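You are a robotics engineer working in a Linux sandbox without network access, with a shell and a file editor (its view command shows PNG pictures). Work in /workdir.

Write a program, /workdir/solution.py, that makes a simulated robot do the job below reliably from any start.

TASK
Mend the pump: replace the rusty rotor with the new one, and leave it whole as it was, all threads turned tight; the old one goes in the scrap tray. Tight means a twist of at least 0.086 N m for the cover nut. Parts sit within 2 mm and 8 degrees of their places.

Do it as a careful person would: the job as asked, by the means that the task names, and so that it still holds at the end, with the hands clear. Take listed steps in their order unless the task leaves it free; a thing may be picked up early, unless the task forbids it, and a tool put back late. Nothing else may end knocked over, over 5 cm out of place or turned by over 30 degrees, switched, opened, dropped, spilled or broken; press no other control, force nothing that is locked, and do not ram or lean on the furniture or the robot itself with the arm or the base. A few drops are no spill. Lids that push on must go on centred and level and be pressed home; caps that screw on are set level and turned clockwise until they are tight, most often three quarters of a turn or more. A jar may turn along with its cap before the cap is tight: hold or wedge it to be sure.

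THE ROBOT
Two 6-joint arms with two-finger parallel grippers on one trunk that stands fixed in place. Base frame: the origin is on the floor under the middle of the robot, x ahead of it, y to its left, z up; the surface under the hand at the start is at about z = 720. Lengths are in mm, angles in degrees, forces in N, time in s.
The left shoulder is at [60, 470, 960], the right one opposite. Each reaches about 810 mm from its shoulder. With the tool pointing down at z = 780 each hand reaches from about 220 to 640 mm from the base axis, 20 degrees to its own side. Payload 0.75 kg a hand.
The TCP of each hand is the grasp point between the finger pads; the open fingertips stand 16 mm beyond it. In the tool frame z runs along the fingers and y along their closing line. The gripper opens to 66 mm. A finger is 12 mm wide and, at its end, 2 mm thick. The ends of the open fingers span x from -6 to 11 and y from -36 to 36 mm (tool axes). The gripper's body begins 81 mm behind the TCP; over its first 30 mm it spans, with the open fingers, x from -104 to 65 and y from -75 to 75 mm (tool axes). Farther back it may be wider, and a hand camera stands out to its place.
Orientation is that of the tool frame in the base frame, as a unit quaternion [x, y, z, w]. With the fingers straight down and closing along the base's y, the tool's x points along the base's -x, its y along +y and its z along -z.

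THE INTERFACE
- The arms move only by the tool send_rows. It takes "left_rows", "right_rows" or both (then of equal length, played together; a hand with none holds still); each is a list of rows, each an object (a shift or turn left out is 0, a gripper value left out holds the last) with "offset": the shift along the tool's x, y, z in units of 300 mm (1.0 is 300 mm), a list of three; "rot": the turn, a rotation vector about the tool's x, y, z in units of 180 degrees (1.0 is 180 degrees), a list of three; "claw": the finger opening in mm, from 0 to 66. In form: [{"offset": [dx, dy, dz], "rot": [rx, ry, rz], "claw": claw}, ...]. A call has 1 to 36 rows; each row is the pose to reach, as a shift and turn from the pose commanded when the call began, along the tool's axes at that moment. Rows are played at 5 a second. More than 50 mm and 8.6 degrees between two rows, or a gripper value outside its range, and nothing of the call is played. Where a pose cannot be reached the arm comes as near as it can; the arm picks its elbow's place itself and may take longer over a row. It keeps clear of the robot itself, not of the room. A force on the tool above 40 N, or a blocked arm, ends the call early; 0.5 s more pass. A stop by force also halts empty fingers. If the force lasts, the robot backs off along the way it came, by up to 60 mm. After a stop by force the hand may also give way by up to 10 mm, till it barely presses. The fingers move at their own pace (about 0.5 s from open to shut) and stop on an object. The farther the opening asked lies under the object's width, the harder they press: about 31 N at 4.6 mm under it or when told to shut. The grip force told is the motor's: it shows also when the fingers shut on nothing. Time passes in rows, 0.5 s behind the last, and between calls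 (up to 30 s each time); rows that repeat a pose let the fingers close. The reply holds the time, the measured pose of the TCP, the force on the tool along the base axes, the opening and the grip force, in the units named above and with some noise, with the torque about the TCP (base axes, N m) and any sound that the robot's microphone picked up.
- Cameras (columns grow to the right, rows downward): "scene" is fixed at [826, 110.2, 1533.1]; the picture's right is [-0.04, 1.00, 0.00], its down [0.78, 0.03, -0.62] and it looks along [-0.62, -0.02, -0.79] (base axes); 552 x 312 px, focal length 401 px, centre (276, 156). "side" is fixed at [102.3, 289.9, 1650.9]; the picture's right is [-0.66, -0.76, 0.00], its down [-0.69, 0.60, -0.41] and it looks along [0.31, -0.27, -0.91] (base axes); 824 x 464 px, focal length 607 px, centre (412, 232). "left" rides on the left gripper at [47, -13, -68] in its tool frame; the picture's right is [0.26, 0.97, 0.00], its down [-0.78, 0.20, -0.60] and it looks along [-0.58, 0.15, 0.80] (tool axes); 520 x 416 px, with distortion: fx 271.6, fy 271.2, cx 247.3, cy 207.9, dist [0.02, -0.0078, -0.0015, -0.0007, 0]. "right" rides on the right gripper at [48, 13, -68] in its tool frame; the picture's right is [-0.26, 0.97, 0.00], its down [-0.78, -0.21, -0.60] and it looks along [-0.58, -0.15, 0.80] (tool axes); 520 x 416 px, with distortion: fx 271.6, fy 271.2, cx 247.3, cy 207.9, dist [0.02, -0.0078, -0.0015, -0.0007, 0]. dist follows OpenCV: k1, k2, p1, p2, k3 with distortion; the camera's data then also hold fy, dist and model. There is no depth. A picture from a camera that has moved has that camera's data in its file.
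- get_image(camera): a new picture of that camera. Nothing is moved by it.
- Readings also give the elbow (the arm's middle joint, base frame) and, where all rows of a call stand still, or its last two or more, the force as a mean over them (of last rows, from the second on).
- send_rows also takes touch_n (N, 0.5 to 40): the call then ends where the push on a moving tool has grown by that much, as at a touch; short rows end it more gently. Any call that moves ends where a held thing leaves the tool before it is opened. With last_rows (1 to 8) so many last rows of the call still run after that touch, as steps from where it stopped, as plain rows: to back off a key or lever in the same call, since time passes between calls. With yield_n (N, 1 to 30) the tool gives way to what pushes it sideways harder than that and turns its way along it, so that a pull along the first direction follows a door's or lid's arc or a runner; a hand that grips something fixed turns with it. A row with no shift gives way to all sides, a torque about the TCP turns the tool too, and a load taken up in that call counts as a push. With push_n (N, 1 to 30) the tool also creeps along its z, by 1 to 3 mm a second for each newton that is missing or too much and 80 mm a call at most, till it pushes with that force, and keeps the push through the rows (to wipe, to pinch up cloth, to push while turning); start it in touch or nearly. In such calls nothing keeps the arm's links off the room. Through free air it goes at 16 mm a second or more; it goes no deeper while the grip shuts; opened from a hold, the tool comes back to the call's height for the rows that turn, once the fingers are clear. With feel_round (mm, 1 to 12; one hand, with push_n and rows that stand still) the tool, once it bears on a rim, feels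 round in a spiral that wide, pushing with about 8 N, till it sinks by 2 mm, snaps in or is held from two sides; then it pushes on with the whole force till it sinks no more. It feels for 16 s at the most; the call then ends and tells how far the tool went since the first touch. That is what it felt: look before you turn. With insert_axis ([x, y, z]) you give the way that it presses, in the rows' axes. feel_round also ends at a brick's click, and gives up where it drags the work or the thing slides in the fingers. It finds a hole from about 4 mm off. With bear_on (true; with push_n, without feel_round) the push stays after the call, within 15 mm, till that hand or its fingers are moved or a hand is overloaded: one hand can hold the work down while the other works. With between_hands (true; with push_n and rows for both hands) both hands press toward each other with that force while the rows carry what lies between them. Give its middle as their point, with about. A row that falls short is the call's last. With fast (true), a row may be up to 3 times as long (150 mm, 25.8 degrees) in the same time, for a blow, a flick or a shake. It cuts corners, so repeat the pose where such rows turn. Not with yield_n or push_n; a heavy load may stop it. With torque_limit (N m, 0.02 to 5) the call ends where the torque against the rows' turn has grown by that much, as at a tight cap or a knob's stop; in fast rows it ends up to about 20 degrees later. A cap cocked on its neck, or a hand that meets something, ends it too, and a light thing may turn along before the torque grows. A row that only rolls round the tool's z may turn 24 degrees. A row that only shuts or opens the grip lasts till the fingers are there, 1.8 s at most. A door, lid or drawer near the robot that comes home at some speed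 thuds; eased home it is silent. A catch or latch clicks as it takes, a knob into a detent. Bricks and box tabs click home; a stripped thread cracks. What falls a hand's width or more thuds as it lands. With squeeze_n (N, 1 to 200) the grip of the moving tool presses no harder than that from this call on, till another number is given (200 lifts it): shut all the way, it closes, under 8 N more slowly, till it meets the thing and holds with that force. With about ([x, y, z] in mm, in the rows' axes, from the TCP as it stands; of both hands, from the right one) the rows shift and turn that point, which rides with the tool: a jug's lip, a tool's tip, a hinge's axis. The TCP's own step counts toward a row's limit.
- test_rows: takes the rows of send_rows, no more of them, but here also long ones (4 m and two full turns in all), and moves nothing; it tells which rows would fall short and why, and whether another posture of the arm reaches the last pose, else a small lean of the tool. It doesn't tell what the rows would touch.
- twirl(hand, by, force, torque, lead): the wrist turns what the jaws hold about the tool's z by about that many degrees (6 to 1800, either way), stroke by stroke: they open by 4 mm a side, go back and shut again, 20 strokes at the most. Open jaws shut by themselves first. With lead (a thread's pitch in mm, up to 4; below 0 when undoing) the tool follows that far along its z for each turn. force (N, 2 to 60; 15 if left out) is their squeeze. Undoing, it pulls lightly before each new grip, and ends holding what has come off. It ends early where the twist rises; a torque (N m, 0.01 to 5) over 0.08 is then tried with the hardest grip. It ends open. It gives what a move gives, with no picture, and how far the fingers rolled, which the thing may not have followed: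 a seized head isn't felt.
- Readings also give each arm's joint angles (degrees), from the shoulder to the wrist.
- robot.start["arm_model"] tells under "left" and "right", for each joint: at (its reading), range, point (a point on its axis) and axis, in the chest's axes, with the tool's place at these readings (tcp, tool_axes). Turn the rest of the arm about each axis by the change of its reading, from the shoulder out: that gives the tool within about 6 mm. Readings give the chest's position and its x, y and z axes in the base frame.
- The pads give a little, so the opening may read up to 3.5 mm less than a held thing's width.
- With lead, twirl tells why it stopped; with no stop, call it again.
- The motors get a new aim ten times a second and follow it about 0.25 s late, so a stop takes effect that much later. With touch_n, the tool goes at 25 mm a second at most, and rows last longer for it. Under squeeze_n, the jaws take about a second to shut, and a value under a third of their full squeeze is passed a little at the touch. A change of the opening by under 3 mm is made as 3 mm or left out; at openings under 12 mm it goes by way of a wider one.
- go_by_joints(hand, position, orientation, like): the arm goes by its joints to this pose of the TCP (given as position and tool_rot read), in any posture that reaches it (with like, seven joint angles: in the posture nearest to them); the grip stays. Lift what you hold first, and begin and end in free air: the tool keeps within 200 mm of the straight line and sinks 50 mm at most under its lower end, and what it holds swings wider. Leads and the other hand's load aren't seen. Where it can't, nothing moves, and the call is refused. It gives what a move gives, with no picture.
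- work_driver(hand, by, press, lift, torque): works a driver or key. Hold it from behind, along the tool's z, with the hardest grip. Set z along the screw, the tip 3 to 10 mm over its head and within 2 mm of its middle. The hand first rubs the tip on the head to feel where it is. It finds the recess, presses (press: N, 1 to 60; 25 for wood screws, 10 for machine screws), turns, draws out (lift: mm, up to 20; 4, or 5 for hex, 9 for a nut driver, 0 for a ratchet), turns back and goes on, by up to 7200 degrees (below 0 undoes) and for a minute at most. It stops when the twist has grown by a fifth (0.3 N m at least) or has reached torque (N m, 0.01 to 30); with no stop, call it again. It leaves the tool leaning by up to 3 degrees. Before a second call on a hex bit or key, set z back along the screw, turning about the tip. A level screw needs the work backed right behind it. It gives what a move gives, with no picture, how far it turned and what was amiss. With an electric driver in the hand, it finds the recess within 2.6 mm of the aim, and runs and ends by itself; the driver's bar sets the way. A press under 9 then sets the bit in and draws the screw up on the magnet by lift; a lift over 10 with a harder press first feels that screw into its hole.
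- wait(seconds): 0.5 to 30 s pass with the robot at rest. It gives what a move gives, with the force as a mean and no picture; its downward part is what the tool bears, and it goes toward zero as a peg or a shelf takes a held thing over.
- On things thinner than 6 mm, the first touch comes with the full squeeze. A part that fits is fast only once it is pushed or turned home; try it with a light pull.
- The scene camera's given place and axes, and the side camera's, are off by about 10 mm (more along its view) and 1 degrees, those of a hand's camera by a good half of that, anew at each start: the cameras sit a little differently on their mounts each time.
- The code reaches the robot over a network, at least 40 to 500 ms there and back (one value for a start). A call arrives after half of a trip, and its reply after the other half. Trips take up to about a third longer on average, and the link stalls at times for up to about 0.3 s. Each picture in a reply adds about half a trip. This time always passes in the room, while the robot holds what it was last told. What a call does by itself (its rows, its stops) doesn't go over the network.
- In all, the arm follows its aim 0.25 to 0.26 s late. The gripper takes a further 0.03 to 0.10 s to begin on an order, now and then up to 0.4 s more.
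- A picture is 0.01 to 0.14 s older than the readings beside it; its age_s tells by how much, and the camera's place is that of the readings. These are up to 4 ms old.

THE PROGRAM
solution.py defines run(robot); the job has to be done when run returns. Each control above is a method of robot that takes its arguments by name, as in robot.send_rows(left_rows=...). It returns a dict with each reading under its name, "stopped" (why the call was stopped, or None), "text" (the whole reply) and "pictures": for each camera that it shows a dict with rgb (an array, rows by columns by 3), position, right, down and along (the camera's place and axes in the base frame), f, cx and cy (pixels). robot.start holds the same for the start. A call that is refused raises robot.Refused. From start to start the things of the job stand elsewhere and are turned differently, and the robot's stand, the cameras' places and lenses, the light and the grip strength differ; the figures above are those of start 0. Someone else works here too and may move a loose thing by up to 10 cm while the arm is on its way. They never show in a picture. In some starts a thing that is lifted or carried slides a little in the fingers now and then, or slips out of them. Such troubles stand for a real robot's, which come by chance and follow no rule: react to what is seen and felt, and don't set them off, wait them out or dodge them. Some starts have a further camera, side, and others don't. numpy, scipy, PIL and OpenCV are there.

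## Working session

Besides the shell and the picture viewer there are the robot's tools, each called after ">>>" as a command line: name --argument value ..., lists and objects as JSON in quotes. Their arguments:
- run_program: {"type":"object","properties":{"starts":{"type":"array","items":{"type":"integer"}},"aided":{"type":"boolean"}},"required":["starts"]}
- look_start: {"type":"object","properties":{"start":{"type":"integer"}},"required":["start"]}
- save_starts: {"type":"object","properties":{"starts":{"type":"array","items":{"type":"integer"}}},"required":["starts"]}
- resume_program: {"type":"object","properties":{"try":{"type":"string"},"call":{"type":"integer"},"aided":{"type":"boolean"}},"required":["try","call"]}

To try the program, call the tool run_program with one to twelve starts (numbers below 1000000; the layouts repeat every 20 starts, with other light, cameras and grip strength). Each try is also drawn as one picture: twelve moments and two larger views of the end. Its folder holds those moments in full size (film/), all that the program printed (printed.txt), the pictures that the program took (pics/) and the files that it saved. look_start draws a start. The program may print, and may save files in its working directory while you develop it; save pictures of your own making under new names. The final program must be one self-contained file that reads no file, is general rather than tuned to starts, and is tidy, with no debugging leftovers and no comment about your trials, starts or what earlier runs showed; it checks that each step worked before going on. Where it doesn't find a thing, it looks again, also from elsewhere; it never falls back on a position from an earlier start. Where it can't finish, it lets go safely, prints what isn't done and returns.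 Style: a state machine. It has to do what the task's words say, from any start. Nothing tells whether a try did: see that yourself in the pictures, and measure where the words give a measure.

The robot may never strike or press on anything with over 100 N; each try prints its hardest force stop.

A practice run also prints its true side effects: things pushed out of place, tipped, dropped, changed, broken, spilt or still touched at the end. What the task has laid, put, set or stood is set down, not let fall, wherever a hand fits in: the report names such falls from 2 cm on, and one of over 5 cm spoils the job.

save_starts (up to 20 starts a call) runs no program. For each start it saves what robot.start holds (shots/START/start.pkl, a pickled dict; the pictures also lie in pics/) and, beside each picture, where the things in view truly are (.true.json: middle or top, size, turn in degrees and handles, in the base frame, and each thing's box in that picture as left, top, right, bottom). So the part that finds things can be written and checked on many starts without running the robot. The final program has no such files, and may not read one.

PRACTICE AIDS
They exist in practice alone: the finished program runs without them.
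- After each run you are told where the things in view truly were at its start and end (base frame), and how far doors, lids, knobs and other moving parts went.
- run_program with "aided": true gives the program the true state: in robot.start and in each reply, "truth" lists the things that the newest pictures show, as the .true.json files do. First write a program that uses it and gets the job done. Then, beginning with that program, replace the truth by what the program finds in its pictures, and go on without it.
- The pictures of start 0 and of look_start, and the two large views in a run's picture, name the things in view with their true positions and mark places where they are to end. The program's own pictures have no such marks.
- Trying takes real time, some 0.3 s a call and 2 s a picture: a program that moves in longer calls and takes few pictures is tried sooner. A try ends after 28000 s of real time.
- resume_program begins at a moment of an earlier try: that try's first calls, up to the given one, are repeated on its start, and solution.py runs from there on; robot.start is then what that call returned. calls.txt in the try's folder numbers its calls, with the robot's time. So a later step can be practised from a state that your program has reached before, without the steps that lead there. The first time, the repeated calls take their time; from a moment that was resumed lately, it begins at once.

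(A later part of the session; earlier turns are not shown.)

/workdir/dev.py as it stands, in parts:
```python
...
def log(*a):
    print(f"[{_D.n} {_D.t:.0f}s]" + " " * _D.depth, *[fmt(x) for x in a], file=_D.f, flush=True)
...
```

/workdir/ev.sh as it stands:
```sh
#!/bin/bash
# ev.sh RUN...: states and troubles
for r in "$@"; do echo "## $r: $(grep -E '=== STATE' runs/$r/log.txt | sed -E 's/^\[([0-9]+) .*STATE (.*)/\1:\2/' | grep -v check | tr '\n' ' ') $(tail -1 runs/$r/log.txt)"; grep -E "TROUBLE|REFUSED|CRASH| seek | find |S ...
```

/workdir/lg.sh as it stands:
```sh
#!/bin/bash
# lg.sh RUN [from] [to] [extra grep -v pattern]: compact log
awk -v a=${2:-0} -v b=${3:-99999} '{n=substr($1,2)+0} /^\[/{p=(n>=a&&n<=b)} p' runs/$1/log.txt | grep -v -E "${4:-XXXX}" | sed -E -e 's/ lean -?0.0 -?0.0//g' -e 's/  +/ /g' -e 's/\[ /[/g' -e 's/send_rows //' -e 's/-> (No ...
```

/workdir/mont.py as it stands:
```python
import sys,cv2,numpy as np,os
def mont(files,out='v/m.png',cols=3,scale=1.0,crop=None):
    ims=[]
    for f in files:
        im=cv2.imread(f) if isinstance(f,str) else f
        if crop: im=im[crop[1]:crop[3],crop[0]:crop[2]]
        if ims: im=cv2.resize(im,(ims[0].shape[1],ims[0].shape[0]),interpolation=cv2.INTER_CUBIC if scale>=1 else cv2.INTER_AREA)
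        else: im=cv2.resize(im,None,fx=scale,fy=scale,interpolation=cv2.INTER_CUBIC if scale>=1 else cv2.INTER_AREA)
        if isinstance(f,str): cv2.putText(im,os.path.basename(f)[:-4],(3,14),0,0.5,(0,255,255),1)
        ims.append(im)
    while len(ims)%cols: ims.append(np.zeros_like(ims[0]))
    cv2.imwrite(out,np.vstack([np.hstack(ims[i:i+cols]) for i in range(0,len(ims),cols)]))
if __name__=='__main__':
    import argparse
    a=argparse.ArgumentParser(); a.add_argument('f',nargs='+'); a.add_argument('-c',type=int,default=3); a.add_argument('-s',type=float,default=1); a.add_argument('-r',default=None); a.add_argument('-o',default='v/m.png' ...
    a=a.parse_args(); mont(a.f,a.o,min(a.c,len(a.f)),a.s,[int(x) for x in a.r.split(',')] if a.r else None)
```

>>> run_program --starts '[21,28,29,32,24,34,35,36,37,38,39,20]' --aided true

```text
start 21: the program ran to its end; ended at 729 s after 421 calls; force stops 0; side effects: none; picture: runs/021_start21/film.png
truly, at the start (base frame, mm): rotor middle [383.0, -211.0, 751.0], turned 112.0 degrees; pump cover middle [320.0, 20.0, 786.0], turned -90.0 degrees; cover nut middle [320.0, 68.0, 788.0], turned -90.0 degrees; cover nut middle [320.0, -28.0, 788.0], turned -90.0 degrees; rusty rotor middle [320.0, 20.0, 781.0], turned -90.0 degrees; scrap top [360.0, 190.0, 724.0], turned -90.0 degrees; rotor rest middle [426.0, -181.0, 731.0], turned -129.0 degrees; leaflet middle [584.0, -62.0, 853.0], turned -90.0 degrees; scrap tray middle [360.0, 190.0, 735.0], turned -90.0 degrees; kitchen roll middle [570.0, 220.0, 835.0], turned 90.0 degrees; folded blue shorts middle [279.0, -462.0, 744.0], turned -89.0 degrees
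truly, at the end (base frame, mm): outer rotor ring middle [320.0, 23.0, 767.0], turned -91.0 degrees; rotor middle [383.0, -211.0, 751.0], turned 112.0 degrees; pump cover middle [281.0, -162.0, 732.0], turned -135.0 degrees; cover nut middle [426.0, 78.0, 725.0], turned -15.0 degrees; cover nut middle [290.0, -78.0, 725.0], turned 121.0 degrees; rusty rotor middle [362.0, 194.0, 755.0], turned -135.0 degrees; scrap top [360.0, 190.0, 724.0], turned -90.0 degrees; folded blue shorts middle [279.0, -462.0, 744.0], turned -89.0 degrees; folded blue shorts middle [284.0, -458.0, 728.0], turned -91.0 degrees; scrap tray middle [360.0, 190.0, 735.0], turned -90.0 degrees; kitchen roll middle [570.0, 220.0, 835.0], turned 90.0 degrees; rotor rest middle [426.0, -181.0, 731.0], turned -129.0 degrees
359 no hand can move the new rotor from where it is
369 no hand can move the new rotor from where it is
379 no hand can move the new rotor from where it is
389 no hand can move the new rotor from where it is
399 no hand can move the new rotor from where it is
409 no hand can move the new rotor from where it is
Stopped, as no hand can move the new rotor from where it is. Not done: fit new rotor, put cover on, put nut on

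start 28: the program ran to its end; ended at 674 s after 406 calls; force stops 0; side effects: none; picture: runs/021_start28/film.png
truly, at the start (base frame, mm): rotor middle [454.0, 4.0, 751.0], turned -5.0 degrees; pump cover middle [370.0, 120.0, 786.0], turned -90.0 degrees; cover nut middle [370.0, 168.0, 788.0], turned -90.0 degrees; cover nut middle [370.0, 72.0, 788.0], turned -90.0 degrees; rusty rotor middle [370.0, 120.0, 781.0], turned -90.0 degrees; scrap top [410.0, 290.0, 724.0], turned -90.0 degrees; rotor rest middle [440.0, -50.0, 731.0], turned -90.0 degrees; leaflet middle [634.0, 38.0, 853.0], turned -90.0 degrees; kitchen roll middle [620.0, 320.0, 835.0], turned 90.0 degrees; scrap tray middle [410.0, 290.0, 735.0], turned -90.0 degrees; folded blue shorts middle [329.0, -362.0, 744.0], turned -89.0 degrees; folded blue shorts middle [333.0, -358.0, 728.0], turned -91.0 degrees
truly, at the end (base frame, mm): outer rotor ring middle [370.0, 123.0, 767.0], turned -91.0 degrees; rotor middle [454.0, 4.0, 751.0], turned -5.0 degrees; pump cover middle [341.0, -41.0, 732.0], turned 45.0 degrees; cover nut middle [288.0, 258.0, 725.0], turned -15.0 degrees; cover nut middle [295.0, 25.0, 725.0], turned -60.0 degrees; rusty rotor middle [414.0, 294.0, 755.0], turned -135.0 degrees; scrap top [410.0, 290.0, 724.0], turned -90.0 degrees; folded blue shorts middle [329.0, -362.0, 744.0], turned -89.0 degrees; folded blue shorts middle [333.0, -358.0, 728.0], turned -91.0 degrees; scrap tray middle [410.0, 290.0, 735.0], turned -90.0 degrees; kitchen roll middle [620.0, 320.0, 835.0], turned 90.0 degrees
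344 no hand can move the new rotor from where it is
354 no hand can move the new rotor from where it is
364 no hand can move the new rotor from where it is
374 no hand can move the new rotor from where it is
384 no hand can move the new rotor from where it is
394 no hand can move the new rotor from where it is
Stopped, as no hand can move the new rotor from where it is. Not done: fit new rotor, put cover on, put nut on

start 29: the program ran to its end; ended at 1090 s after 675 calls; force stops 0; side effects: none; picture: runs/021_start29/film.png
truly, at the start (base frame, mm): rotor middle [448.0, -33.0, 751.0], turned 47.0 degrees; pump cover middle [320.0, 20.0, 786.0], turned -90.0 degrees; cover nut middle [320.0, 68.0, 788.0], turned -90.0 degrees; cover nut middle [320.0, -28.0, 788.0], turned -90.0 degrees; rusty rotor middle [320.0, 20.0, 781.0], turned -90.0 degrees; scrap top [360.0, 190.0, 724.0], turned -90.0 degrees; rotor rest middle [390.0, -150.0, 731.0], turned -90.0 degrees; leaflet middle [584.0, -62.0, 853.0], turned -90.0 degrees; scrap tray middle [360.0, 190.0, 735.0], turned -90.0 degrees; kitchen roll middle [570.0, 220.0, 835.0], turned 90.0 degrees
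truly, at the end (base frame, mm): rotor middle [320.0, 20.0, 781.0], turned 178.0 degrees; pump cover middle [320.0, 20.0, 786.0], turned -90.0 degrees; cover nut middle [320.0, 68.0, 788.0], turned 155.0 degrees; cover nut middle [320.0, -28.0, 788.0], turned 144.0 degrees; rusty rotor middle [362.0, 194.0, 755.0], turned -135.0 degrees; scrap top [360.0, 190.0, 724.0], turned -90.0 degrees; folded blue shorts middle [279.0, -462.0, 744.0], turned -89.0 degrees; folded blue shorts middle [283.0, -458.0, 728.0], turned -91.0 degrees; scrap tray middle [360.0, 190.0, 735.0], turned -90.0 degrees; kitchen roll middle [570.0, 220.0, 835.0], turned 90.0 degrees; rotor rest middle [390.0, -150.0, 731.0], turned -90.0 degrees

start 32: the program ran to its end; ended at 1289 s after 691 calls; force stops 0; side effects: none; picture: runs/021_start32/film.png
truly, at the start (base frame, mm): rotor middle [546.0, -91.0, 751.0], turned 145.0 degrees; pump cover middle [420.0, -30.0, 786.0], turned -90.0 degrees; cover nut middle [420.0, 18.0, 788.0], turned -90.0 degrees; cover nut middle [420.0, -78.0, 788.0], turned -90.0 degrees; rusty rotor middle [420.0, -30.0, 781.0], turned -90.0 degrees; scrap top [460.0, 140.0, 724.0], turned -90.0 degrees; rotor rest middle [490.0, -200.0, 731.0], turned -90.0 degrees; scrap tray middle [460.0, 140.0, 735.0], turned -90.0 degrees; kitchen roll middle [670.0, 170.0, 835.0], turned 90.0 degrees; leaflet middle [684.0, -112.0, 853.0], turned -90.0 degrees; folded blue shorts middle [379.0, -512.0, 744.0], turned -89.0 degrees; folded blue shorts middle [383.0, -508.0, 728.0], turned -91.0 degrees
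truly, at the end (base frame, mm): rotor middle [420.0, -30.0, 781.0], turned -180.0 degrees; pump cover middle [420.0, -30.0, 786.0], turned -90.0 degrees; cover nut middle [420.0, 18.0, 788.0], turned 106.0 degrees; cover nut middle [420.0, -78.0, 788.0], turned 25.0 degrees; rusty rotor middle [462.0, 143.0, 755.0], turned -45.0 degrees; scrap top [460.0, 140.0, 724.0], turned -90.0 degrees; folded blue shorts middle [379.0, -512.0, 744.0], turned -89.0 degrees; folded blue shorts middle [383.0, -508.0, 728.0], turned -91.0 degrees; rotor rest middle [490.0, -200.0, 731.0], turned -90.0 degrees; scrap tray middle [460.0, 140.0, 735.0], turned -90.0 degrees

start 24: the program ran to its end; ended at 656 s after 368 calls; force stops 0; side effects: none; picture: runs/021_start24/film.png
truly, at the start (base frame, mm): rotor middle [414.0, -134.0, 751.0], turned 167.0 degrees; pump cover middle [320.0, 20.0, 786.0], turned -90.0 degrees; cover nut middle [320.0, 68.0, 788.0], turned -90.0 degrees; cover nut middle [320.0, -28.0, 788.0], turned -90.0 degrees; rusty rotor middle [320.0, 20.0, 781.0], turned -90.0 degrees; scrap top [320.0, 168.0, 724.0], turned 177.0 degrees; rotor rest middle [393.0, -193.0, 731.0], turned -74.0 degrees; leaflet middle [584.0, -62.0, 853.0], turned -90.0 degrees; scrap tray middle [320.0, 168.0, 735.0], turned 177.0 degrees; kitchen roll middle [570.0, 220.0, 835.0], turned 90.0 degrees; folded blue shorts middle [279.0, -462.0, 744.0], turned -89.0 degrees; folded blue shorts middle [283.0, -458.0, 728.0], turned -91.0 degrees
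truly, at the end (base frame, mm): outer rotor ring middle [320.0, 23.0, 767.0], turned -90.0 degrees; rotor middle [414.0, -134.0, 751.0], turned 167.0 degrees; pump cover middle [290.0, -139.0, 732.0], turned -134.0 degrees; cover nut middle [425.0, 78.0, 725.0], turned -30.0 degrees; cover nut middle [417.0, -40.0, 725.0], turned -16.0 degrees; rusty rotor middle [317.0, 167.0, 755.0], turned -134.0 degrees; scrap top [320.0, 168.0, 724.0], turned 177.0 degrees; folded blue shorts middle [279.0, -462.0, 744.0], turned -89.0 degrees; folded blue shorts middle [283.0, -458.0, 728.0], turned -91.0 degrees; scrap tray middle [320.0, 168.0, 735.0], turned 177.0 degrees; kitchen roll middle [570.0, 220.0, 835.0], turned 90.0 degrees; rotor rest middle [393.0, -193.0, 731.0], turned -74.0 degrees
359 no hand can move the new rotor from where it is
359 66.1 is not a number from 0 to 66
359 66.1 is not a number from 0 to 66
359 66.1 is not a number from 0 to 66
359 66.1 is not a number from 0 to 66
359 66.1 is not a number from 0 to 66
359 66.1 is not a number from 0 to 66
Stopped, as 66.1 is not a number from 0 to 66. Not done: fit new rotor, put cover on, put nut on

start 34: the program ran to its end; ended at 1247 s after 730 calls; force stops 0; side effects: none; picture: runs/021_start34/film.png
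truly, at the start (base frame, mm): rotor middle [384.0, -250.0, 751.0], turned -54.0 degrees; pump cover middle [370.0, -30.0, 786.0], turned -90.0 degrees; cover nut middle [370.0, 18.0, 788.0], turned -90.0 degrees; cover nut middle [370.0, -78.0, 788.0], turned -90.0 degrees; rusty rotor middle [370.0, -30.0, 781.0], turned -90.0 degrees; scrap top [410.0, 140.0, 724.0], turned -90.0 degrees; rotor rest middle [440.0, -200.0, 731.0], turned -90.0 degrees; leaflet middle [634.0, -112.0, 853.0], turned -90.0 degrees; scrap tray middle [410.0, 140.0, 735.0], turned -90.0 degrees; folded blue shorts middle [329.0, -512.0, 744.0], turned -89.0 degrees; folded blue shorts middle [333.0, -508.0, 728.0], turned -91.0 degrees; kitchen roll middle [620.0, 170.0, 835.0], turned 90.0 degrees
truly, at the end (base frame, mm): rotor middle [370.0, -30.0, 781.0], turned -89.0 degrees; pump cover middle [370.0, -30.0, 786.0], turned -90.0 degrees; cover nut middle [370.0, -78.0, 788.0], turned 143.0 degrees; cover nut middle [370.0, 18.0, 788.0], turned 93.0 degrees; rusty rotor middle [410.0, 146.0, 755.0], turned 45.0 degrees; scrap top [410.0, 140.0, 724.0], turned -90.0 degrees; folded blue shorts middle [329.0, -512.0, 744.0], turned -89.0 degrees; folded blue shorts middle [333.0, -508.0, 728.0], turned -91.0 degrees; rotor rest middle [440.0, -200.0, 731.0], turned -90.0 degrees; scrap tray middle [410.0, 140.0, 735.0], turned -90.0 degrees; kitchen roll middle [620.0, 170.0, 835.0], turned 90.0 degrees

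start 35: the program ran to its end; ended at 1114 s after 686 calls; force stops 0; side effects: none; picture: runs/021_start35/film.png
truly, at the start (base frame, mm): rotor middle [427.0, -189.0, 751.0], turned 12.0 degrees; pump cover middle [420.0, -30.0, 786.0], turned -90.0 degrees; cover nut middle [420.0, 18.0, 788.0], turned -90.0 degrees; cover nut middle [420.0, -78.0, 788.0], turned -90.0 degrees; rusty rotor middle [420.0, -30.0, 781.0], turned -90.0 degrees; scrap top [460.0, 140.0, 724.0], turned -90.0 degrees; scrap tray middle [460.0, 140.0, 735.0], turned -90.0 degrees; rotor rest middle [490.0, -200.0, 731.0], turned -90.0 degrees; kitchen roll middle [670.0, 170.0, 835.0], turned 90.0 degrees; leaflet middle [684.0, -112.0, 853.0], turned -90.0 degrees
truly, at the end (base frame, mm): rotor middle [420.0, -30.0, 781.0], turned 2.0 degrees; pump cover middle [420.0, -30.0, 786.0], turned -90.0 degrees; cover nut middle [420.0, 18.0, 788.0], turned -135.0 degrees; cover nut middle [420.0, -78.0, 788.0], turned 144.0 degrees; rusty rotor middle [463.0, 142.0, 755.0], turned -46.0 degrees; scrap top [460.0, 140.0, 724.0], turned -90.0 degrees; folded blue shorts middle [379.0, -512.0, 744.0], turned -89.0 degrees; folded blue shorts middle [383.0, -508.0, 728.0], turned -91.0 degrees; rotor rest middle [490.0, -200.0, 731.0], turned -90.0 degrees; scrap tray middle [460.0, 140.0, 735.0], turned -90.0 degrees

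start 36: the program ran to its end; ended at 821 s after 427 calls; force stops 0; side effects: none; picture: runs/021_start36/film.png
truly, at the start (base frame, mm): rotor middle [436.0, -173.0, 751.0], turned -74.0 degrees; pump cover middle [320.0, 20.0, 786.0], turned -90.0 degrees; cover nut middle [320.0, 68.0, 788.0], turned -90.0 degrees; cover nut middle [320.0, -28.0, 788.0], turned -90.0 degrees; rusty rotor middle [320.0, 20.0, 781.0], turned -90.0 degrees; scrap top [360.0, 190.0, 724.0], turned -90.0 degrees; kitchen roll middle [570.0, 220.0, 835.0], turned 90.0 degrees; scrap tray middle [360.0, 190.0, 735.0], turned -90.0 degrees; rotor rest middle [394.0, -173.0, 731.0], turned -56.0 degrees; leaflet middle [584.0, -62.0, 853.0], turned -90.0 degrees; folded blue shorts middle [279.0, -462.0, 744.0], turned -89.0 degrees; folded blue shorts middle [283.0, -458.0, 728.0], turned -91.0 degrees; oil can middle [770.0, 220.0, 813.0], turned 160.0 degrees
truly, at the end (base frame, mm): outer rotor ring middle [320.0, 23.0, 767.0], turned -90.0 degrees; rotor middle [436.0, -173.0, 751.0], turned -74.0 degrees; pump cover middle [290.0, -136.0, 732.0], turned -135.0 degrees; cover nut middle [425.0, 78.0, 725.0], turned -15.0 degrees; cover nut middle [444.0, 33.0, 725.0], turned -60.0 degrees; rusty rotor middle [362.0, 194.0, 755.0], turned -136.0 degrees; scrap top [360.0, 190.0, 724.0], turned -90.0 degrees; folded blue shorts middle [279.0, -462.0, 744.0], turned -89.0 degrees; folded blue shorts middle [283.0, -458.0, 728.0], turned -91.0 degrees; scrap tray middle [360.0, 190.0, 735.0], turned -90.0 degrees; kitchen roll middle [570.0, 220.0, 835.0], turned 90.0 degrees; rotor rest middle [394.0, -173.0, 731.0], turned -56.0 degrees
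365 no hand can move the new rotor from where it is
375 no hand can move the new rotor from where it is
385 no hand can move the new rotor from where it is
395 no hand can move the new rotor from where it is
405 no hand can move the new rotor from where it is
415 no hand can move the new rotor from where it is
Stopped, as no hand can move the new rotor from where it is. Not done: fit new rotor, put cover on, put nut on

start 37: the program ran to its end; ended at 1106 s after 707 calls; force stops 0; side effects: none; picture: runs/021_start37/film.png
truly, at the start (base frame, mm): rotor middle [334.0, -123.0, 751.0], turned -34.0 degrees; pump cover middle [370.0, 20.0, 786.0], turned -90.0 degrees; cover nut middle [370.0, 68.0, 788.0], turned -90.0 degrees; cover nut middle [370.0, -28.0, 788.0], turned -90.0 degrees; rusty rotor middle [370.0, 20.0, 781.0], turned -90.0 degrees; scrap top [410.0, 190.0, 724.0], turned -90.0 degrees; scrap tray middle [410.0, 190.0, 735.0], turned -90.0 degrees; kitchen roll middle [620.0, 220.0, 835.0], turned 90.0 degrees; rotor rest middle [440.0, -150.0, 731.0], turned -90.0 degrees
truly, at the end (base frame, mm): rotor middle [370.0, 20.0, 781.0], turned 89.0 degrees; pump cover middle [370.0, 20.0, 786.0], turned -90.0 degrees; cover nut middle [370.0, 68.0, 788.0], turned 165.0 degrees; cover nut middle [370.0, -28.0, 788.0], turned 93.0 degrees; rusty rotor middle [411.0, 194.0, 755.0], turned -135.0 degrees; scrap top [410.0, 190.0, 724.0], turned -90.0 degrees; folded blue shorts middle [329.0, -462.0, 744.0], turned -89.0 degrees; folded blue shorts middle [333.0, -458.0, 728.0], turned -91.0 degrees; scrap tray middle [410.0, 190.0, 735.0], turned -90.0 degrees; kitchen roll middle [620.0, 220.0, 835.0],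 turned 90.0 degrees; rotor rest middle [440.0, -150.0, 731.0], turned -90.0 degrees

start 38: the program ran to its end; ended at 1390 s after 867 calls; force stops 0; side effects: none; picture: runs/021_start38/film.png
truly, at the start (base frame, mm): rotor middle [363.0, -145.0, 751.0], turned 38.0 degrees; pump cover middle [370.0, -30.0, 786.0], turned -90.0 degrees; cover nut middle [370.0, 18.0, 788.0], turned -90.0 degrees; cover nut middle [370.0, -78.0, 788.0], turned -90.0 degrees; rusty rotor middle [370.0, -30.0, 781.0], turned -90.0 degrees; scrap top [410.0, 140.0, 724.0], turned -90.0 degrees; rotor rest middle [440.0, -200.0, 731.0], turned -90.0 degrees; scrap tray middle [410.0, 140.0, 735.0], turned -90.0 degrees; leaflet middle [634.0, -112.0, 853.0], turned -90.0 degrees; kitchen roll middle [620.0, 170.0, 835.0], turned 90.0 degrees; folded blue shorts middle [329.0, -512.0, 744.0], turned -89.0 degrees; folded blue shorts middle [333.0, -508.0, 728.0], turned -91.0 degrees
truly, at the end (base frame, mm): rotor middle [370.0, -30.0, 781.0], turned -1.0 degrees; pump cover middle [370.0, -30.0, 786.0], turned -90.0 degrees; cover nut middle [370.0, -78.0, 788.0], turned 143.0 degrees; cover nut middle [370.0, 18.0, 788.0], turned 153.0 degrees; rusty rotor middle [412.0, 145.0, 755.0], turned 44.0 degrees; scrap top [410.0, 140.0, 724.0], turned -90.0 degrees; folded blue shorts middle [329.0, -512.0, 744.0], turned -89.0 degrees; folded blue shorts middle [333.0, -508.0, 728.0], turned -91.0 degrees; rotor rest middle [440.0, -200.0, 731.0], turned -90.0 degrees; scrap tray middle [410.0, 140.0, 735.0], turned -90.0 degrees; kitchen roll middle [620.0, 170.0, 835.0], turned 90.0 degrees
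472 the nut slipped out of the fingers
707 the fingers missed the nut

start 39: the program ran to its end; ended at 722 s after 432 calls; force stops 0; side effects: none; picture: runs/021_start39/film.png
truly, at the start (base frame, mm): rotor middle [417.0, -161.0, 751.0], turned -148.0 degrees; pump cover middle [420.0, 70.0, 786.0], turned -90.0 degrees; cover nut middle [420.0, 118.0, 788.0], turned -90.0 degrees; cover nut middle [420.0, 22.0, 788.0], turned -90.0 degrees; rusty rotor middle [420.0, 70.0, 781.0], turned -90.0 degrees; scrap top [460.0, 240.0, 724.0], turned -90.0 degrees; scrap tray middle [460.0, 240.0, 735.0], turned -90.0 degrees; kitchen roll middle [670.0, 270.0, 835.0], turned 90.0 degrees; rotor rest middle [490.0, -100.0, 731.0], turned -90.0 degrees; leaflet middle [684.0, -12.0, 853.0], turned -90.0 degrees
truly, at the end (base frame, mm): outer rotor ring middle [420.0, 73.0, 767.0], turned -89.0 degrees; rotor middle [420.0, -143.0, 733.0], turned 169.0 degrees; pump cover middle [300.0, 64.0, 732.0], turned -90.0 degrees; cover nut middle [336.0, 181.0, 725.0], turned 76.0 degrees; cover nut middle [318.0, -46.0, 725.0], turned -30.0 degrees; rusty rotor middle [462.0, 245.0, 755.0], turned -136.0 degrees; scrap top [460.0, 240.0, 724.0], turned -90.0 degrees; folded blue shorts middle [379.0, -412.0, 744.0], turned -89.0 degrees; folded blue shorts middle [383.0, -408.0, 728.0], turned -91.0 degrees; scrap tray middle [460.0, 240.0, 735.0], turned -90.0 degrees; kitchen roll middle [670.0, 270.0, 835.0], turned 90.0 degrees; rotor rest middle [490.0, -100.0, 731.0], turned -90.0 degrees
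362 the new rotor is no longer where it was
380 no hand can move the new rotor from where it is
390 no hand can move the new rotor from where it is
400 no hand can move the new rotor from where it is
410 no hand can move the new rotor from where it is
420 no hand can move the new rotor from where it is
Stopped, as no hand can move the new rotor from where it is. Not done: fit new rotor, put cover on, put nut on

start 20: the program ran to its end; ended at 1099 s after 667 calls; force stops 0; side effects: none; picture: runs/021_start20/film.png
truly, at the start (base frame, mm): rotor middle [467.0, -18.0, 751.0], turned -99.0 degrees; pump cover middle [370.0, 70.0, 786.0], turned -90.0 degrees; cover nut middle [370.0, 118.0, 788.0], turned -90.0 degrees; cover nut middle [370.0, 22.0, 788.0], turned -90.0 degrees; rusty rotor middle [370.0, 70.0, 781.0], turned -90.0 degrees; scrap top [410.0, 240.0, 724.0], turned -90.0 degrees; scrap tray middle [410.0, 240.0, 735.0], turned -90.0 degrees; rotor rest middle [440.0, -100.0, 731.0], turned -90.0 degrees; kitchen roll middle [620.0, 270.0, 835.0], turned 90.0 degrees; leaflet middle [634.0, -12.0, 853.0], turned -90.0 degrees
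truly, at the end (base frame, mm): rotor middle [370.0, 70.0, 781.0], turned -88.0 degrees; pump cover middle [370.0, 70.0, 786.0], turned -90.0 degrees; cover nut middle [370.0, 118.0, 788.0], turned 166.0 degrees; cover nut middle [370.0, 22.0, 788.0], turned 165.0 degrees; rusty rotor middle [412.0, 243.0, 755.0], turned -136.0 degrees; scrap top [410.0, 240.0, 724.0], turned -90.0 degrees; folded blue shorts middle [329.0, -412.0, 744.0], turned -89.0 degrees; folded blue shorts middle [333.0, -408.0, 728.0], turned -91.0 degrees; scrap tray middle [410.0, 240.0, 735.0], turned -90.0 degrees; kitchen roll middle [620.0, 270.0, 835.0], turned 90.0 degrees; rotor rest middle [440.0, -100.0, 731.0], turned -90.0 degrees
```

```bash
cd /workdir; ./lg.sh 021_start39 345 378 '  fit |  \. | correct | sight |travel|route|arrange|posefit .view35' | cut -c1-190 | head -40; ./ev.sh 021_start38; python mont.py $(for s in 21 24 28 36 39; do ls runs/021_start$s/map_*.png | tail -1; done) -c 3 -s 1.8
```

```text
[346 568s] move left <44.3 171.8 96.2 yaw -59 lean 1.7 -2.9 v> 4 at <44.9 171.5 96.9 yaw -59 lean 1.8 -3.1 v> press -2.29
[346 568s] let_go left -> None
[347 568s] posefit [view347] 81 0.56 <41.9 173.6 1.6 yaw -47> rusty rotor [0.11 -0.72 -0. 0. -0.01 -2.24]
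[347 568s] set_down left <42.0 174.0 1.6 yaw -45> -> None
[347 568s] scrap_old_rotor -> check
[347 568s] === STATE check
[348 570s] roll left -65.02 at <45.7 171.0 98.4 yaw -124 lean 1.6 -3.0 v> press -2.20
[349 573s] move left <0.0 0.0 170.0 yaw 179 v> 20 66 at <0.3 -0.4 169.6 yaw 179 lean -0.1 -0.0 v> press -0.09
[350 573s] TRUTH outer rotor ring [0. 3. 47.] y-89.0 t0
[351 575s] roll left 90 at <1.5 -1.4 170.1 yaw -92 lean 0.1 -0.2 v> press -0.64
[353 577s] roll left 90 at <1.6 -1.6 168.9 yaw -2 lean 0.0 -0.1 v> press -0.65
[355 579s] roll left 90 at <1.6 -1.7 168.5 yaw 88 lean -0.0 -0.1 v> press -0.67
[356 579s] look_round left [0 0 170] -> [view350 view352 view354 view356]
[356 579s] check -> fit_new_rotor
[356 579s] === STATE fit_new_rotor
[357 582s] roll left -83.43 at <0.6 -1.5 168.2 yaw 5 lean 0.3 -0.1 v> press -0.67
[358 587s] move left <-109.9 340.4 290.0 yaw 0 v> 20 66 at <-108.7 339.7 291.4 yaw 0 lean -0.3 -0.0 v> press -1.59
[358 587s] park left -> None
[359 593s] move right <-0.7 -1.3 123.2 yaw 60 lean -9.8 -17.2 v> 20 66 at <-1.1 -1.2 124.4 yaw 60 lean -9.9 -17.1 v> press 0.11
[360 593s] posefit [view360] 13 0.13 <-0.1 3.2 54.0 yaw -37> [-0.11 -0.01 -0.02 0. 0. -0.85]
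[360 593s] posefit [view360] 10 0.10 <-0.2 3.2 54.0 yaw -26> [-0.19 0.03 -0.04 0. 0.01 0.95]
[360 593s] posefit [view360] 16 0.16 <-0.2 3.2 54.0 yaw -18> [-0.18 -0.04 -0.05 -0.01 0.01 0.24]
[360 593s] posefit [view360] 67 0.67 <-0.2 2.8 53.9 yaw -0> [-0.19 -0.38 -0.07 0.01 0.01 8.72]
[360 593s] posefit [view360] 65 0.65 <-0.2 2.8 53.9 yaw 0> [-0.19 -0.43 -0.07 0.01 0.02 0.5 ]
[360 593s] posefit [view360] 65 0.65 <-0.2 2.8 53.9 yaw 1> [-0.2 -0.41 -0.06 0.02 0.04 -8.37]
[360 593s] posefit [view360] 26 0.26 <-0.3 3.2 53.9 yaw 15> [-0.32 -0.03 -0.1 -0.01 0.02 -2.69]
[360 593s] posefit [view360] 10 0.10 <-0.1 3.2 54.0 yaw 27> [-0.14 0.02 -0.04 -0.02 0. -0.04]
[361 597s] move right <-4.6 -231.2 106.8 yaw 1 lean -20.1 -0.4 v> 20 27.20 at <-5.0 -230.1 108.4 yaw 1 lean -19.8 -0.5 v> press -2.07
[362 597s] TRUTH rotor [0. -213. 13.] y169.0 t101
[362 597s] posefit [view362] 36 0.16 <-1.2 -230.1 -0.2 yaw 41 lean -0.1 -0.0> new rotor [1.84 1.12 0. -0. 0. 9.89]
[362 597s] reach_for right new rotor <-1.3 0.7 53.2 yaw -30 lean -17.2 9.8 v> TROUBLE the new rotor is no longer where it was
[362 597s] take right new rotor <-1.3 0.7 53.2 yaw -30 lean -17.2 9.8 v> TROUBLE the new rotor is no longer where it was
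[362 597s] fit_new_rotor TROUBLE the new rotor is no longer where it was
[362 597s] === STATE recover
[364 600s] move right <-5.1 -230.4 130.0 yaw 1 lean -19.8 -0.5 v> 8 at <-5.6 -229.5 130.8 yaw 1 lean -19.7 -0.8 v> press -2.05
[364 600s] recover -> check
[364 600s] === STATE check
[365 604s] move right <-38.6 -58.4 170.0 yaw -81 v> 20 66 at <-38.3 -57.9 170.4 yaw -81 lean -0.2 -0.0 v> press -0.11
[367 606s] roll right 90 at <-38.3 -57.2 170.2 yaw 9 v> press -0.40
[369 608s] roll right 90 at <-39.1 -57.9 166.1 yaw 99 lean 0.2 0.2 v> press -0.42
## 021_start38: 0:survey 53:take_nut_off 157:take_nut_off 269:take_cover_off 311:scrap_old_rotor 352:fit_new_rotor 400:put_cover_on 455:put_nut_on 472:recover 502:clear_away 550:put_nut_on 678:put_nut_on 707:recover 717:put_nut_on 865:finish  [867 1390s] END real 1569.22 cpu 92.86
[45 75s] find Job scrap tray  -> True
[45 75s] find Job new rotor  -> True
[261 438s] find Job nut  -> True
[269 449s] seek Job nut  -> 
[472 746s] move right <0.3 48.5 112.5 yaw -141 lean -0.0 0.3 v> 12 None TROUBLE the nut slipped out of the fingers
[483 758s] find Job nut  -> True
[494 780s] seek Job nut  -> 
[494 780s] find Job nut  -> True
[502 795s] seek Job nut  -> 
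[542 856s] find Job nut  -> True
[550 867s] seek Job nut  -> 
[667 1060s] find Job nut  -> True
[678 1083s] seek Job nut  -> 
[707 1117s] grip Job left nut <-0.8 0.0 19.6 yaw -180 lean -0.0 -0.0 v> TROUBLE the fingers missed the nut
```

View /workdir/v/m.png

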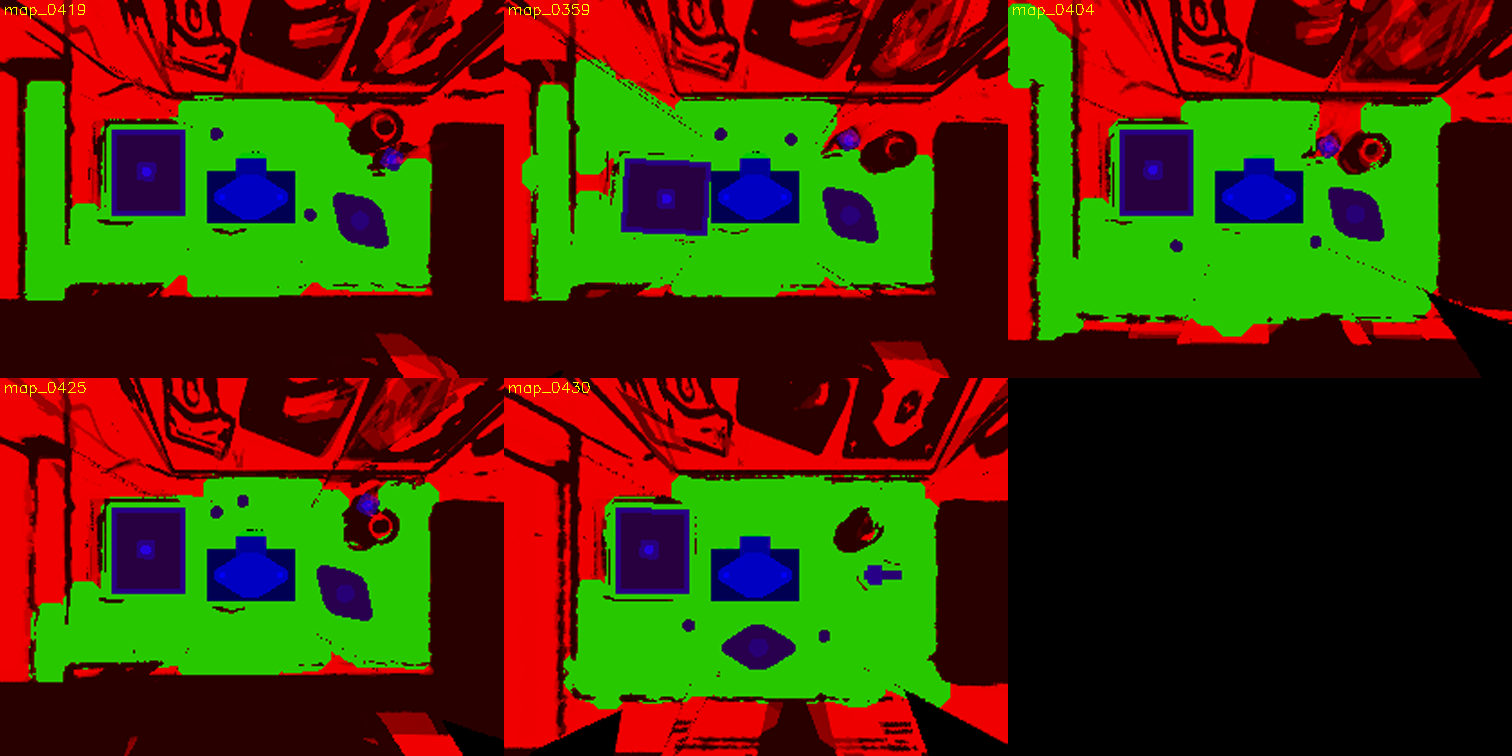

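```bash
cd /workdir && grep -E "posefit.*new rotor|TRUTH.*[;H] rotor " runs/021_start39/log.txt | sed -E 's/  +/ /g' | cut -c1-150 | tail -14 | head -9; ./lg.sh 021_start39 359 361 | grep '\] \.'; ./lg.sh 021_start38 261 269 | grep -E "posefit|TRUTH" | cut -c1-150;  ./lg.sh 021_start38 470 502 | grep -E "posefit|TRUTH" | cut -c1-170; ./lg.sh 021_start38 685 707 | grep -E "posefit|TRUTH|settle|w 1[0-9]| w [0-9]\." | cut -c1-170; python show.py 021_start39 354 356 360 362 368 376 -c 3 -s 1 -n
```

```text
[274 462s] posefit [view268 view270 view272 view274] 291 0.75 <-3.1 -230.4 -0.1 yaw 33 lean -0.1 0.0> new rotor [-0.21 0.33 -0.02 0. -0.02 1.93]
[317 523s] posefit [view311 view313 view315 view317] 302 0.79 <-2.9 -230.8 -0.1 yaw 32 lean -0.1 0.0> new rotor [ 0.22 -0.4 -0.01 0. -0.02 -0.69]
[356 579s] posefit [view350 view352 view354 view356] 283 0.75 <-3.0 -231.2 -0.2 yaw 31 lean -0.1 0.0> new rotor [-0.17 -0.38 -0.02 0. -0.02 -0.82]
[362 597s] posefit [view362] 36 0.16 <-1.2 -230.1 -0.2 yaw 41 lean -0.1 -0.0> new rotor [ 1.84 1.12 0. -0. 0. 9.89]
[372 610s] posefit [view366 view368 view370 view372] 92 0.45 <50.7 -144.6 -0.0 yaw 30 lean -0.0 0.0> new rotor [-0.29 -0.64 -0.01 -0. -0. -0.32]
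[372 610s] posefit [view366 view368 view370 view372] 117 0.51 <51.9 -148.3 -0.9 yaw 27 lean -1.3 9.7> new rotor [ 0.88 -4.26 -0.92 -9.67 -1.52 -2.56]
[372 610s] posefit [view366 view368 view370 view372] 327 0.74 <-0.3 -182.5 19.1 yaw -168 lean -0.7 78.0 v> new rotor [-0.26 -0.51 -0.03 -0. 0.01 0.7 ]
[372 610s] posefit [view366 view368 view370 view372] 359 0.82 <0.2 -184.2 16.3 yaw -170 lean -0.4 79.8 v> new rotor [ 0.25 0.43 2.23 10.22 -0.43 0.36]
[380 649s] posefit [view374 view376 view378 view380] 439 0.74 <0.3 -183.5 19.1 yaw 168 lean -0.0 78.0 v> new rotor [ 0.56 -0.93 -0.01 -0.03 -0. -0.7 ]
[359 593s] . right [420.4, 67.6, 844.7] F [-5.7, -9.2, 0.4] T [0.11, -0.05, 0.0] w 65.90 0.10
[361 597s] . right [416.2, -163.0, 828.1] F [4.0, 4.9, -2.0] T [-0.13, 0.07, -0.08] w 27.00 0.00
[261 438s] posefit [view255 view257 view259 view261] 210 0.85 <40.5 170.1 -2.9 yaw -0 lean -0.0 1.6> scrap tray [0.13 -0.16 -0.01 0.01 0.01 0.07]
[261 438s] posefit [view255 view257 view259 view261] 475 0.75 <-7.0 -115.2 -0.2 yaw 38> new rotor [0.1 -0.37 -0.03 0. 0.02 0.14]
[261 438s] posefit [view255 view257 view259 view261] 6 0.10 <-82.8 128.2 -0.0 yaw 88> nut [0.27 -0.32 -0. -0. 0. -0.4 ]
[261 438s] posefit [view255 view257 view259 view261] 328 0.69 <-93.6 -50.8 -0.0 yaw 5> nut [0. 0.06 -0.02 -0. 0. 6.11]
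[261 438s] posefit [view255 view257 view259 view261] 242 0.49 <-87.6 -49.5 10.4 yaw 6> nut [-0.63 -1.54 -0.03 0. 0. 5.76]
[261 438s] posefit [view255 view257 view259 view261] 308 0.64 <-92.1 -49.9 2.3 yaw 21 lean -1.2 -0.6> nut [-5.05 -1.94 -8.11 0.73 -1.19 -8.6 ]
[269 449s] posefit [view263 view265 view267 view269] 503 0.61 <-93.0 -50.1 2.2 yaw 83 lean -1.2 -0.7> nut [-0.98 -0.17 -0.03 -0. 0. 1.28]
[477 751s] TRUTH cover nut [-32. 15. 68.] y88.0 t0
[483 758s] posefit [view477 view479 view481 view483] 206 0.86 <40.2 169.7 -2.9 yaw 0 lean -0.0 1.4> scrap tray [-0.07 0.5 0. 0.03 -0.01 -0.08]
[483 758s] posefit [view477 view479 view481 view483] 277 0.79 <41.9 174.9 2.8 yaw 133> rusty rotor [0.06 0.64 0.01 -0. -0.02 0.25]
[483 758s] posefit [view477 view479 view481 view483] 30 0.05 <-94.5 -45.5 -0.0 yaw 11> nut [-1.32 6.02 -0. 0. 0. 5.49]
[483 758s] posefit [view477 view479 view481 view483] 67 0.71 <-82.4 127.0 -0.0 yaw 3> nut [-1.42 1.04 -0. 0. -0. 2.86]
[483 758s] posefit [view477 view479 view481 view483] 67 0.70 <-82.1 127.0 0.3 yaw 3 lean -0.7 -2.5> nut [-1.15 0.96 0.31 2.44 -0.73 2.96]
[494 780s] posefit [view488 view490 view492 view494] 463 0.56 <-83.1 128.4 0.0 yaw -119> nut [-0.67 1.33 0.02 -0. -0. -1.56]
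[494 780s] posefit [view477 view479 view481 view483 view488 view490] 833 0.64 <-31.9 14.0 61.6 yaw 27> nut [1.07 -0.97 0.04 -0. 0.01 -2.82]
[494 780s] posefit [view477 view479 view481 view483 view488 view490] 831 0.64 <-32.0 14.1 61.7 yaw 27 lean 1.1 -0.0> nut [0.96 -0.92 0.22 -0. 1.11 -2.6 ]
[502 795s] posefit [view496 view498 view500 view502] 480 0.57 <-31.9 14.0 61.6 yaw 26> nut [0.04 -0.03 0.04 -0. 0. -1.48]
[686 1095s] posefit [view686] 100 0.47 <-83.2 128.4 0.0 yaw 180> nut [0.2 0.08 0. -0. -0. 2.65]
[690 1099s] settle left <-82.4 128.4 19.6 yaw -0 v> 0.80 1.40 at <-82.3 128.1 19.7 yaw -0 lean 0.2 0.2 v> press -2.47
[691 1101s] . left [287.0, 96.9, 740.6] F [2.3, -2.6, 0.0] T [-0.09, -0.06, 0.03] w 13.90 31.30
[693 1102s] TRUTH cover nut [-84. 129. 5.] y-30.0 t0
[693 1102s] posefit [view693] 103 0.48 <-83.4 128.7 0.0 yaw -178> nut [-0.17 0.29 0.01 -0. -0. 2.25]
[694 1104s] settle left <-82.6 128.7 19.6 yaw 2 v> 0.80 1.40 at <-83.4 128.8 19.8 yaw 2 lean 0.6 0.3 v> press -1.14
[695 1105s] . left [287.0, 97.1, 741.1] F [-1.3, 2.2, 0.4] T [-0.1, -0.05, 0.0] w 13.80 30.70
[697 1106s] TRUTH cover nut [-83. 129. 5.] y-30.0 t0
[697 1106s] posefit [view697] 104 0.48 <-83.3 128.6 0.0 yaw -179> nut [0.14 -0.09 0.01 0. -0. -0.6 ]
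[697 1106s] settle left <-82.5 128.6 19.6 yaw 1 v> 0.80 1.40 at <-82.4 128.1 20.0 yaw 2 lean 0.5 0.4 v> press -1.16
[698 1108s] . left [287.6, 96.6, 741.0] F [-0.4, 0.1, 0.5] T [-0.04, 0.02, 0.04] w 13.80 30.80
[700 1110s] TRUTH cover nut [-83. 128. 5.] y-30.0 t0
[700 1110s] posefit [view700] 100 0.47 <-83.0 128.0 0.1 yaw -176> nut [0.31 -0.56 0. -0. -0. 2.39]
[704 1114s] settle left <-82.2 128.1 19.7 yaw 4 v> 0.80 1.40 at <-83.1 128.0 18.4 yaw 4 lean 0.4 0.1 v> press -2.44
[705 1116s] . left [286.9, 96.0, 739.8] F [1.1, -2.0, -0.6] T [0.1, 0.06, -0.05] w 13.80 31.30
[707 1117s] posefit [view707] 97 0.45 <-82.8 127.7 0.1 yaw -175> nut [0.11 -0.39 0.01 -0. -0. 0.79]
[707 1117s] arrange nut [[<0.0 -48.1 69.5 yaw 0> 0] [<0.0 -48.1 69.5 yaw 60> 0] [<0.0 -48.1 69.5 yaw 120> 0] [<0.0 -48.1 69.5 yaw 180> 0] [<0.0 -48.1 69.5 yaw -120> 0] [<
```

View /workdir/v/m.png

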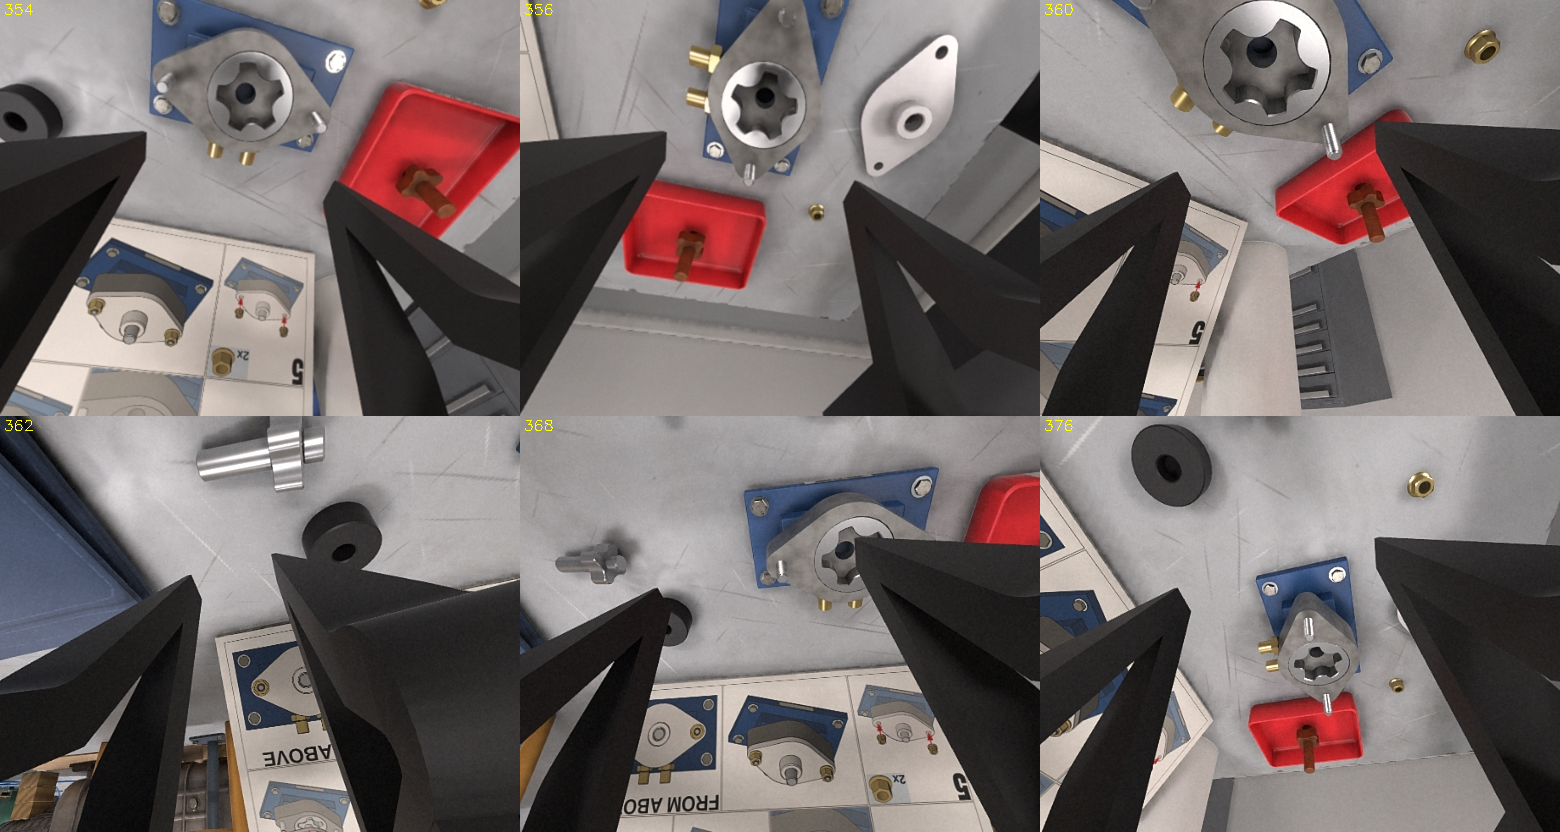

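```bash
cd /workdir
python - <<'EOF'
import re,glob
for f in sorted(glob.glob('runs/021_*/log.txt')):
    L=open(f).read().split('\n'); out=[]
    for i,l in enumerate(L):
        if ' set_down ' in l:
            j=max(k for k in range(i) if 'sight_held' in L[k]); m=re.search(r'<(\S+) (\S+) (\S+) yaw \S+ lean (\S+) (\S+)>',L[j-2]); out.append(f"({float(m[1]):.0f},{float(m[2]):.0f}) z{m[3]} {m[4]}/{m[5]}")
    t=[l for l in L if 'posefit' in l and 'tray' in l][:2]
    print(f[14:16],' '.join(out),'| tray',*[re.search(r'\] (\d+ \S+) <\S+ \S+ (\S+)',x[20:]).groups() for x in t])
EOF
```

```text
20 (-84,138) z-0.7 0.7/-0.9 (106,56) z0.8 -0.0/-0.0 (-84,-106) z-1.4 0.2/-0.5 (44,173) z5.1 -0.4/0.4 | tray ('510 0.60', '-0.2') ('671 0.79', '-2.6')
21 (105,56) z-1.5 0.2/-0.0 (-30,-96) z-0.8 0.7/1.0 (-38,-184) z2.0 0.6/0.6 (43,173) z4.6 -0.3/0.2 | tray ('445 0.56', '-0.1') ('631 0.79', '-2.8')
24 (106,56) z-1.5 0.0/-1.0 (97,-59) z-0.4 -0.1/0.2 (-30,-158) z0.3 0.5/0.7 (-2,146) z3.7 -0.1/-0.1 | tray ('352 0.45', '-0.2') ('623 0.80', '-3.4')
28 (-82,137) z-1.5 0.2/-0.5 (-75,-96) z0.4 0.2/0.3 (-29,-161) z-0.6 -0.3/0.1 (43,174) z3.8 0.2/-0.4 | tray ('396 0.50', '-0.2') ('604 0.78', '-3.2')
29 (106,56) z-1.0 -0.1/0.1 (79,-87) z-1.4 -0.2/0.1 (-38,-158) z-0.7 0.4/0.5 (43,174) z3.9 0.1/-0.0 | tray ('427 0.52', '-0.2') ('594 0.74', '-2.6')
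32 (-83,146) z-1.0 0.8/-0.7 (-56,-123) z-0.1 -0.2/-0.1 (-120,31) z0.7 0.2/0.3 (43,174) z4.2 -0.1/0.0 | tray ('403 0.51', '-0.1') ('587 0.74', '-2.5')
34 (-84,128) z-1.3 -0.1/0.0 (96,-69) z-0.7 -0.2/-0.1 (-83,-140) z-0.0 0.0/0.3 (42,174) z2.0 0.9/-0.7 (-56,-121) z0.5 0.0/-0.0 | tray ('390 0.47', '-0.1') ('632 0.77', '-3.2')
35 (-93,164) z0.5 -0.4/0.2 (-66,-123) z0.3 -0.5/-0.0 (-120,29) z-0.6 0.4/0.8 (44,173) z4.2 -0.5/0.2 | tray ('400 0.49', '-0.1') ('563 0.71', '-2.7')
36 (105,57) z-1.2 -0.0/0.3 (123,12) z-0.1 0.4/0.6 (-30,-157) z0.1 0.6/0.5 (42,173) z2.9 -0.2/0.2 | tray ('441 0.55', '-0.1') ('658 0.81', '-2.7')
37 (105,57) z-1.8 0.3/-0.2 (-92,-50) z0.4 0.3/0.1 (-82,136) z-0.7 -0.0/-0.5 (42,174) z2.8 0.2/0.1 | tray ('422 0.53', '-0.2') ('631 0.80', '-2.3')
38 (-83,127) z-1.2 0.0/0.2 (-93,-50) z-0.2 -0.2/0.1 (-84,-168) z0.4 0.2/-0.0 (43,173) z3.9 -0.3/0.2 (-56,-122) z-0.1 -0.1/0.3 (-92,83) z-0.3 -0.3/-0.0 | tray ('408 0.50', '-0.2') ('617 0.75', '-2.9')
39 (-83,112) z-0.6 -0.3/-0.3 (-102,-113) z-0.7 0.3/0.6 (-120,-6) z-0.4 0.3/-0.7 (42,174) z3.8 -0.1/0.2 | tray ('392 0.48', '-0.1') ('552 0.70', '-3.2')
```

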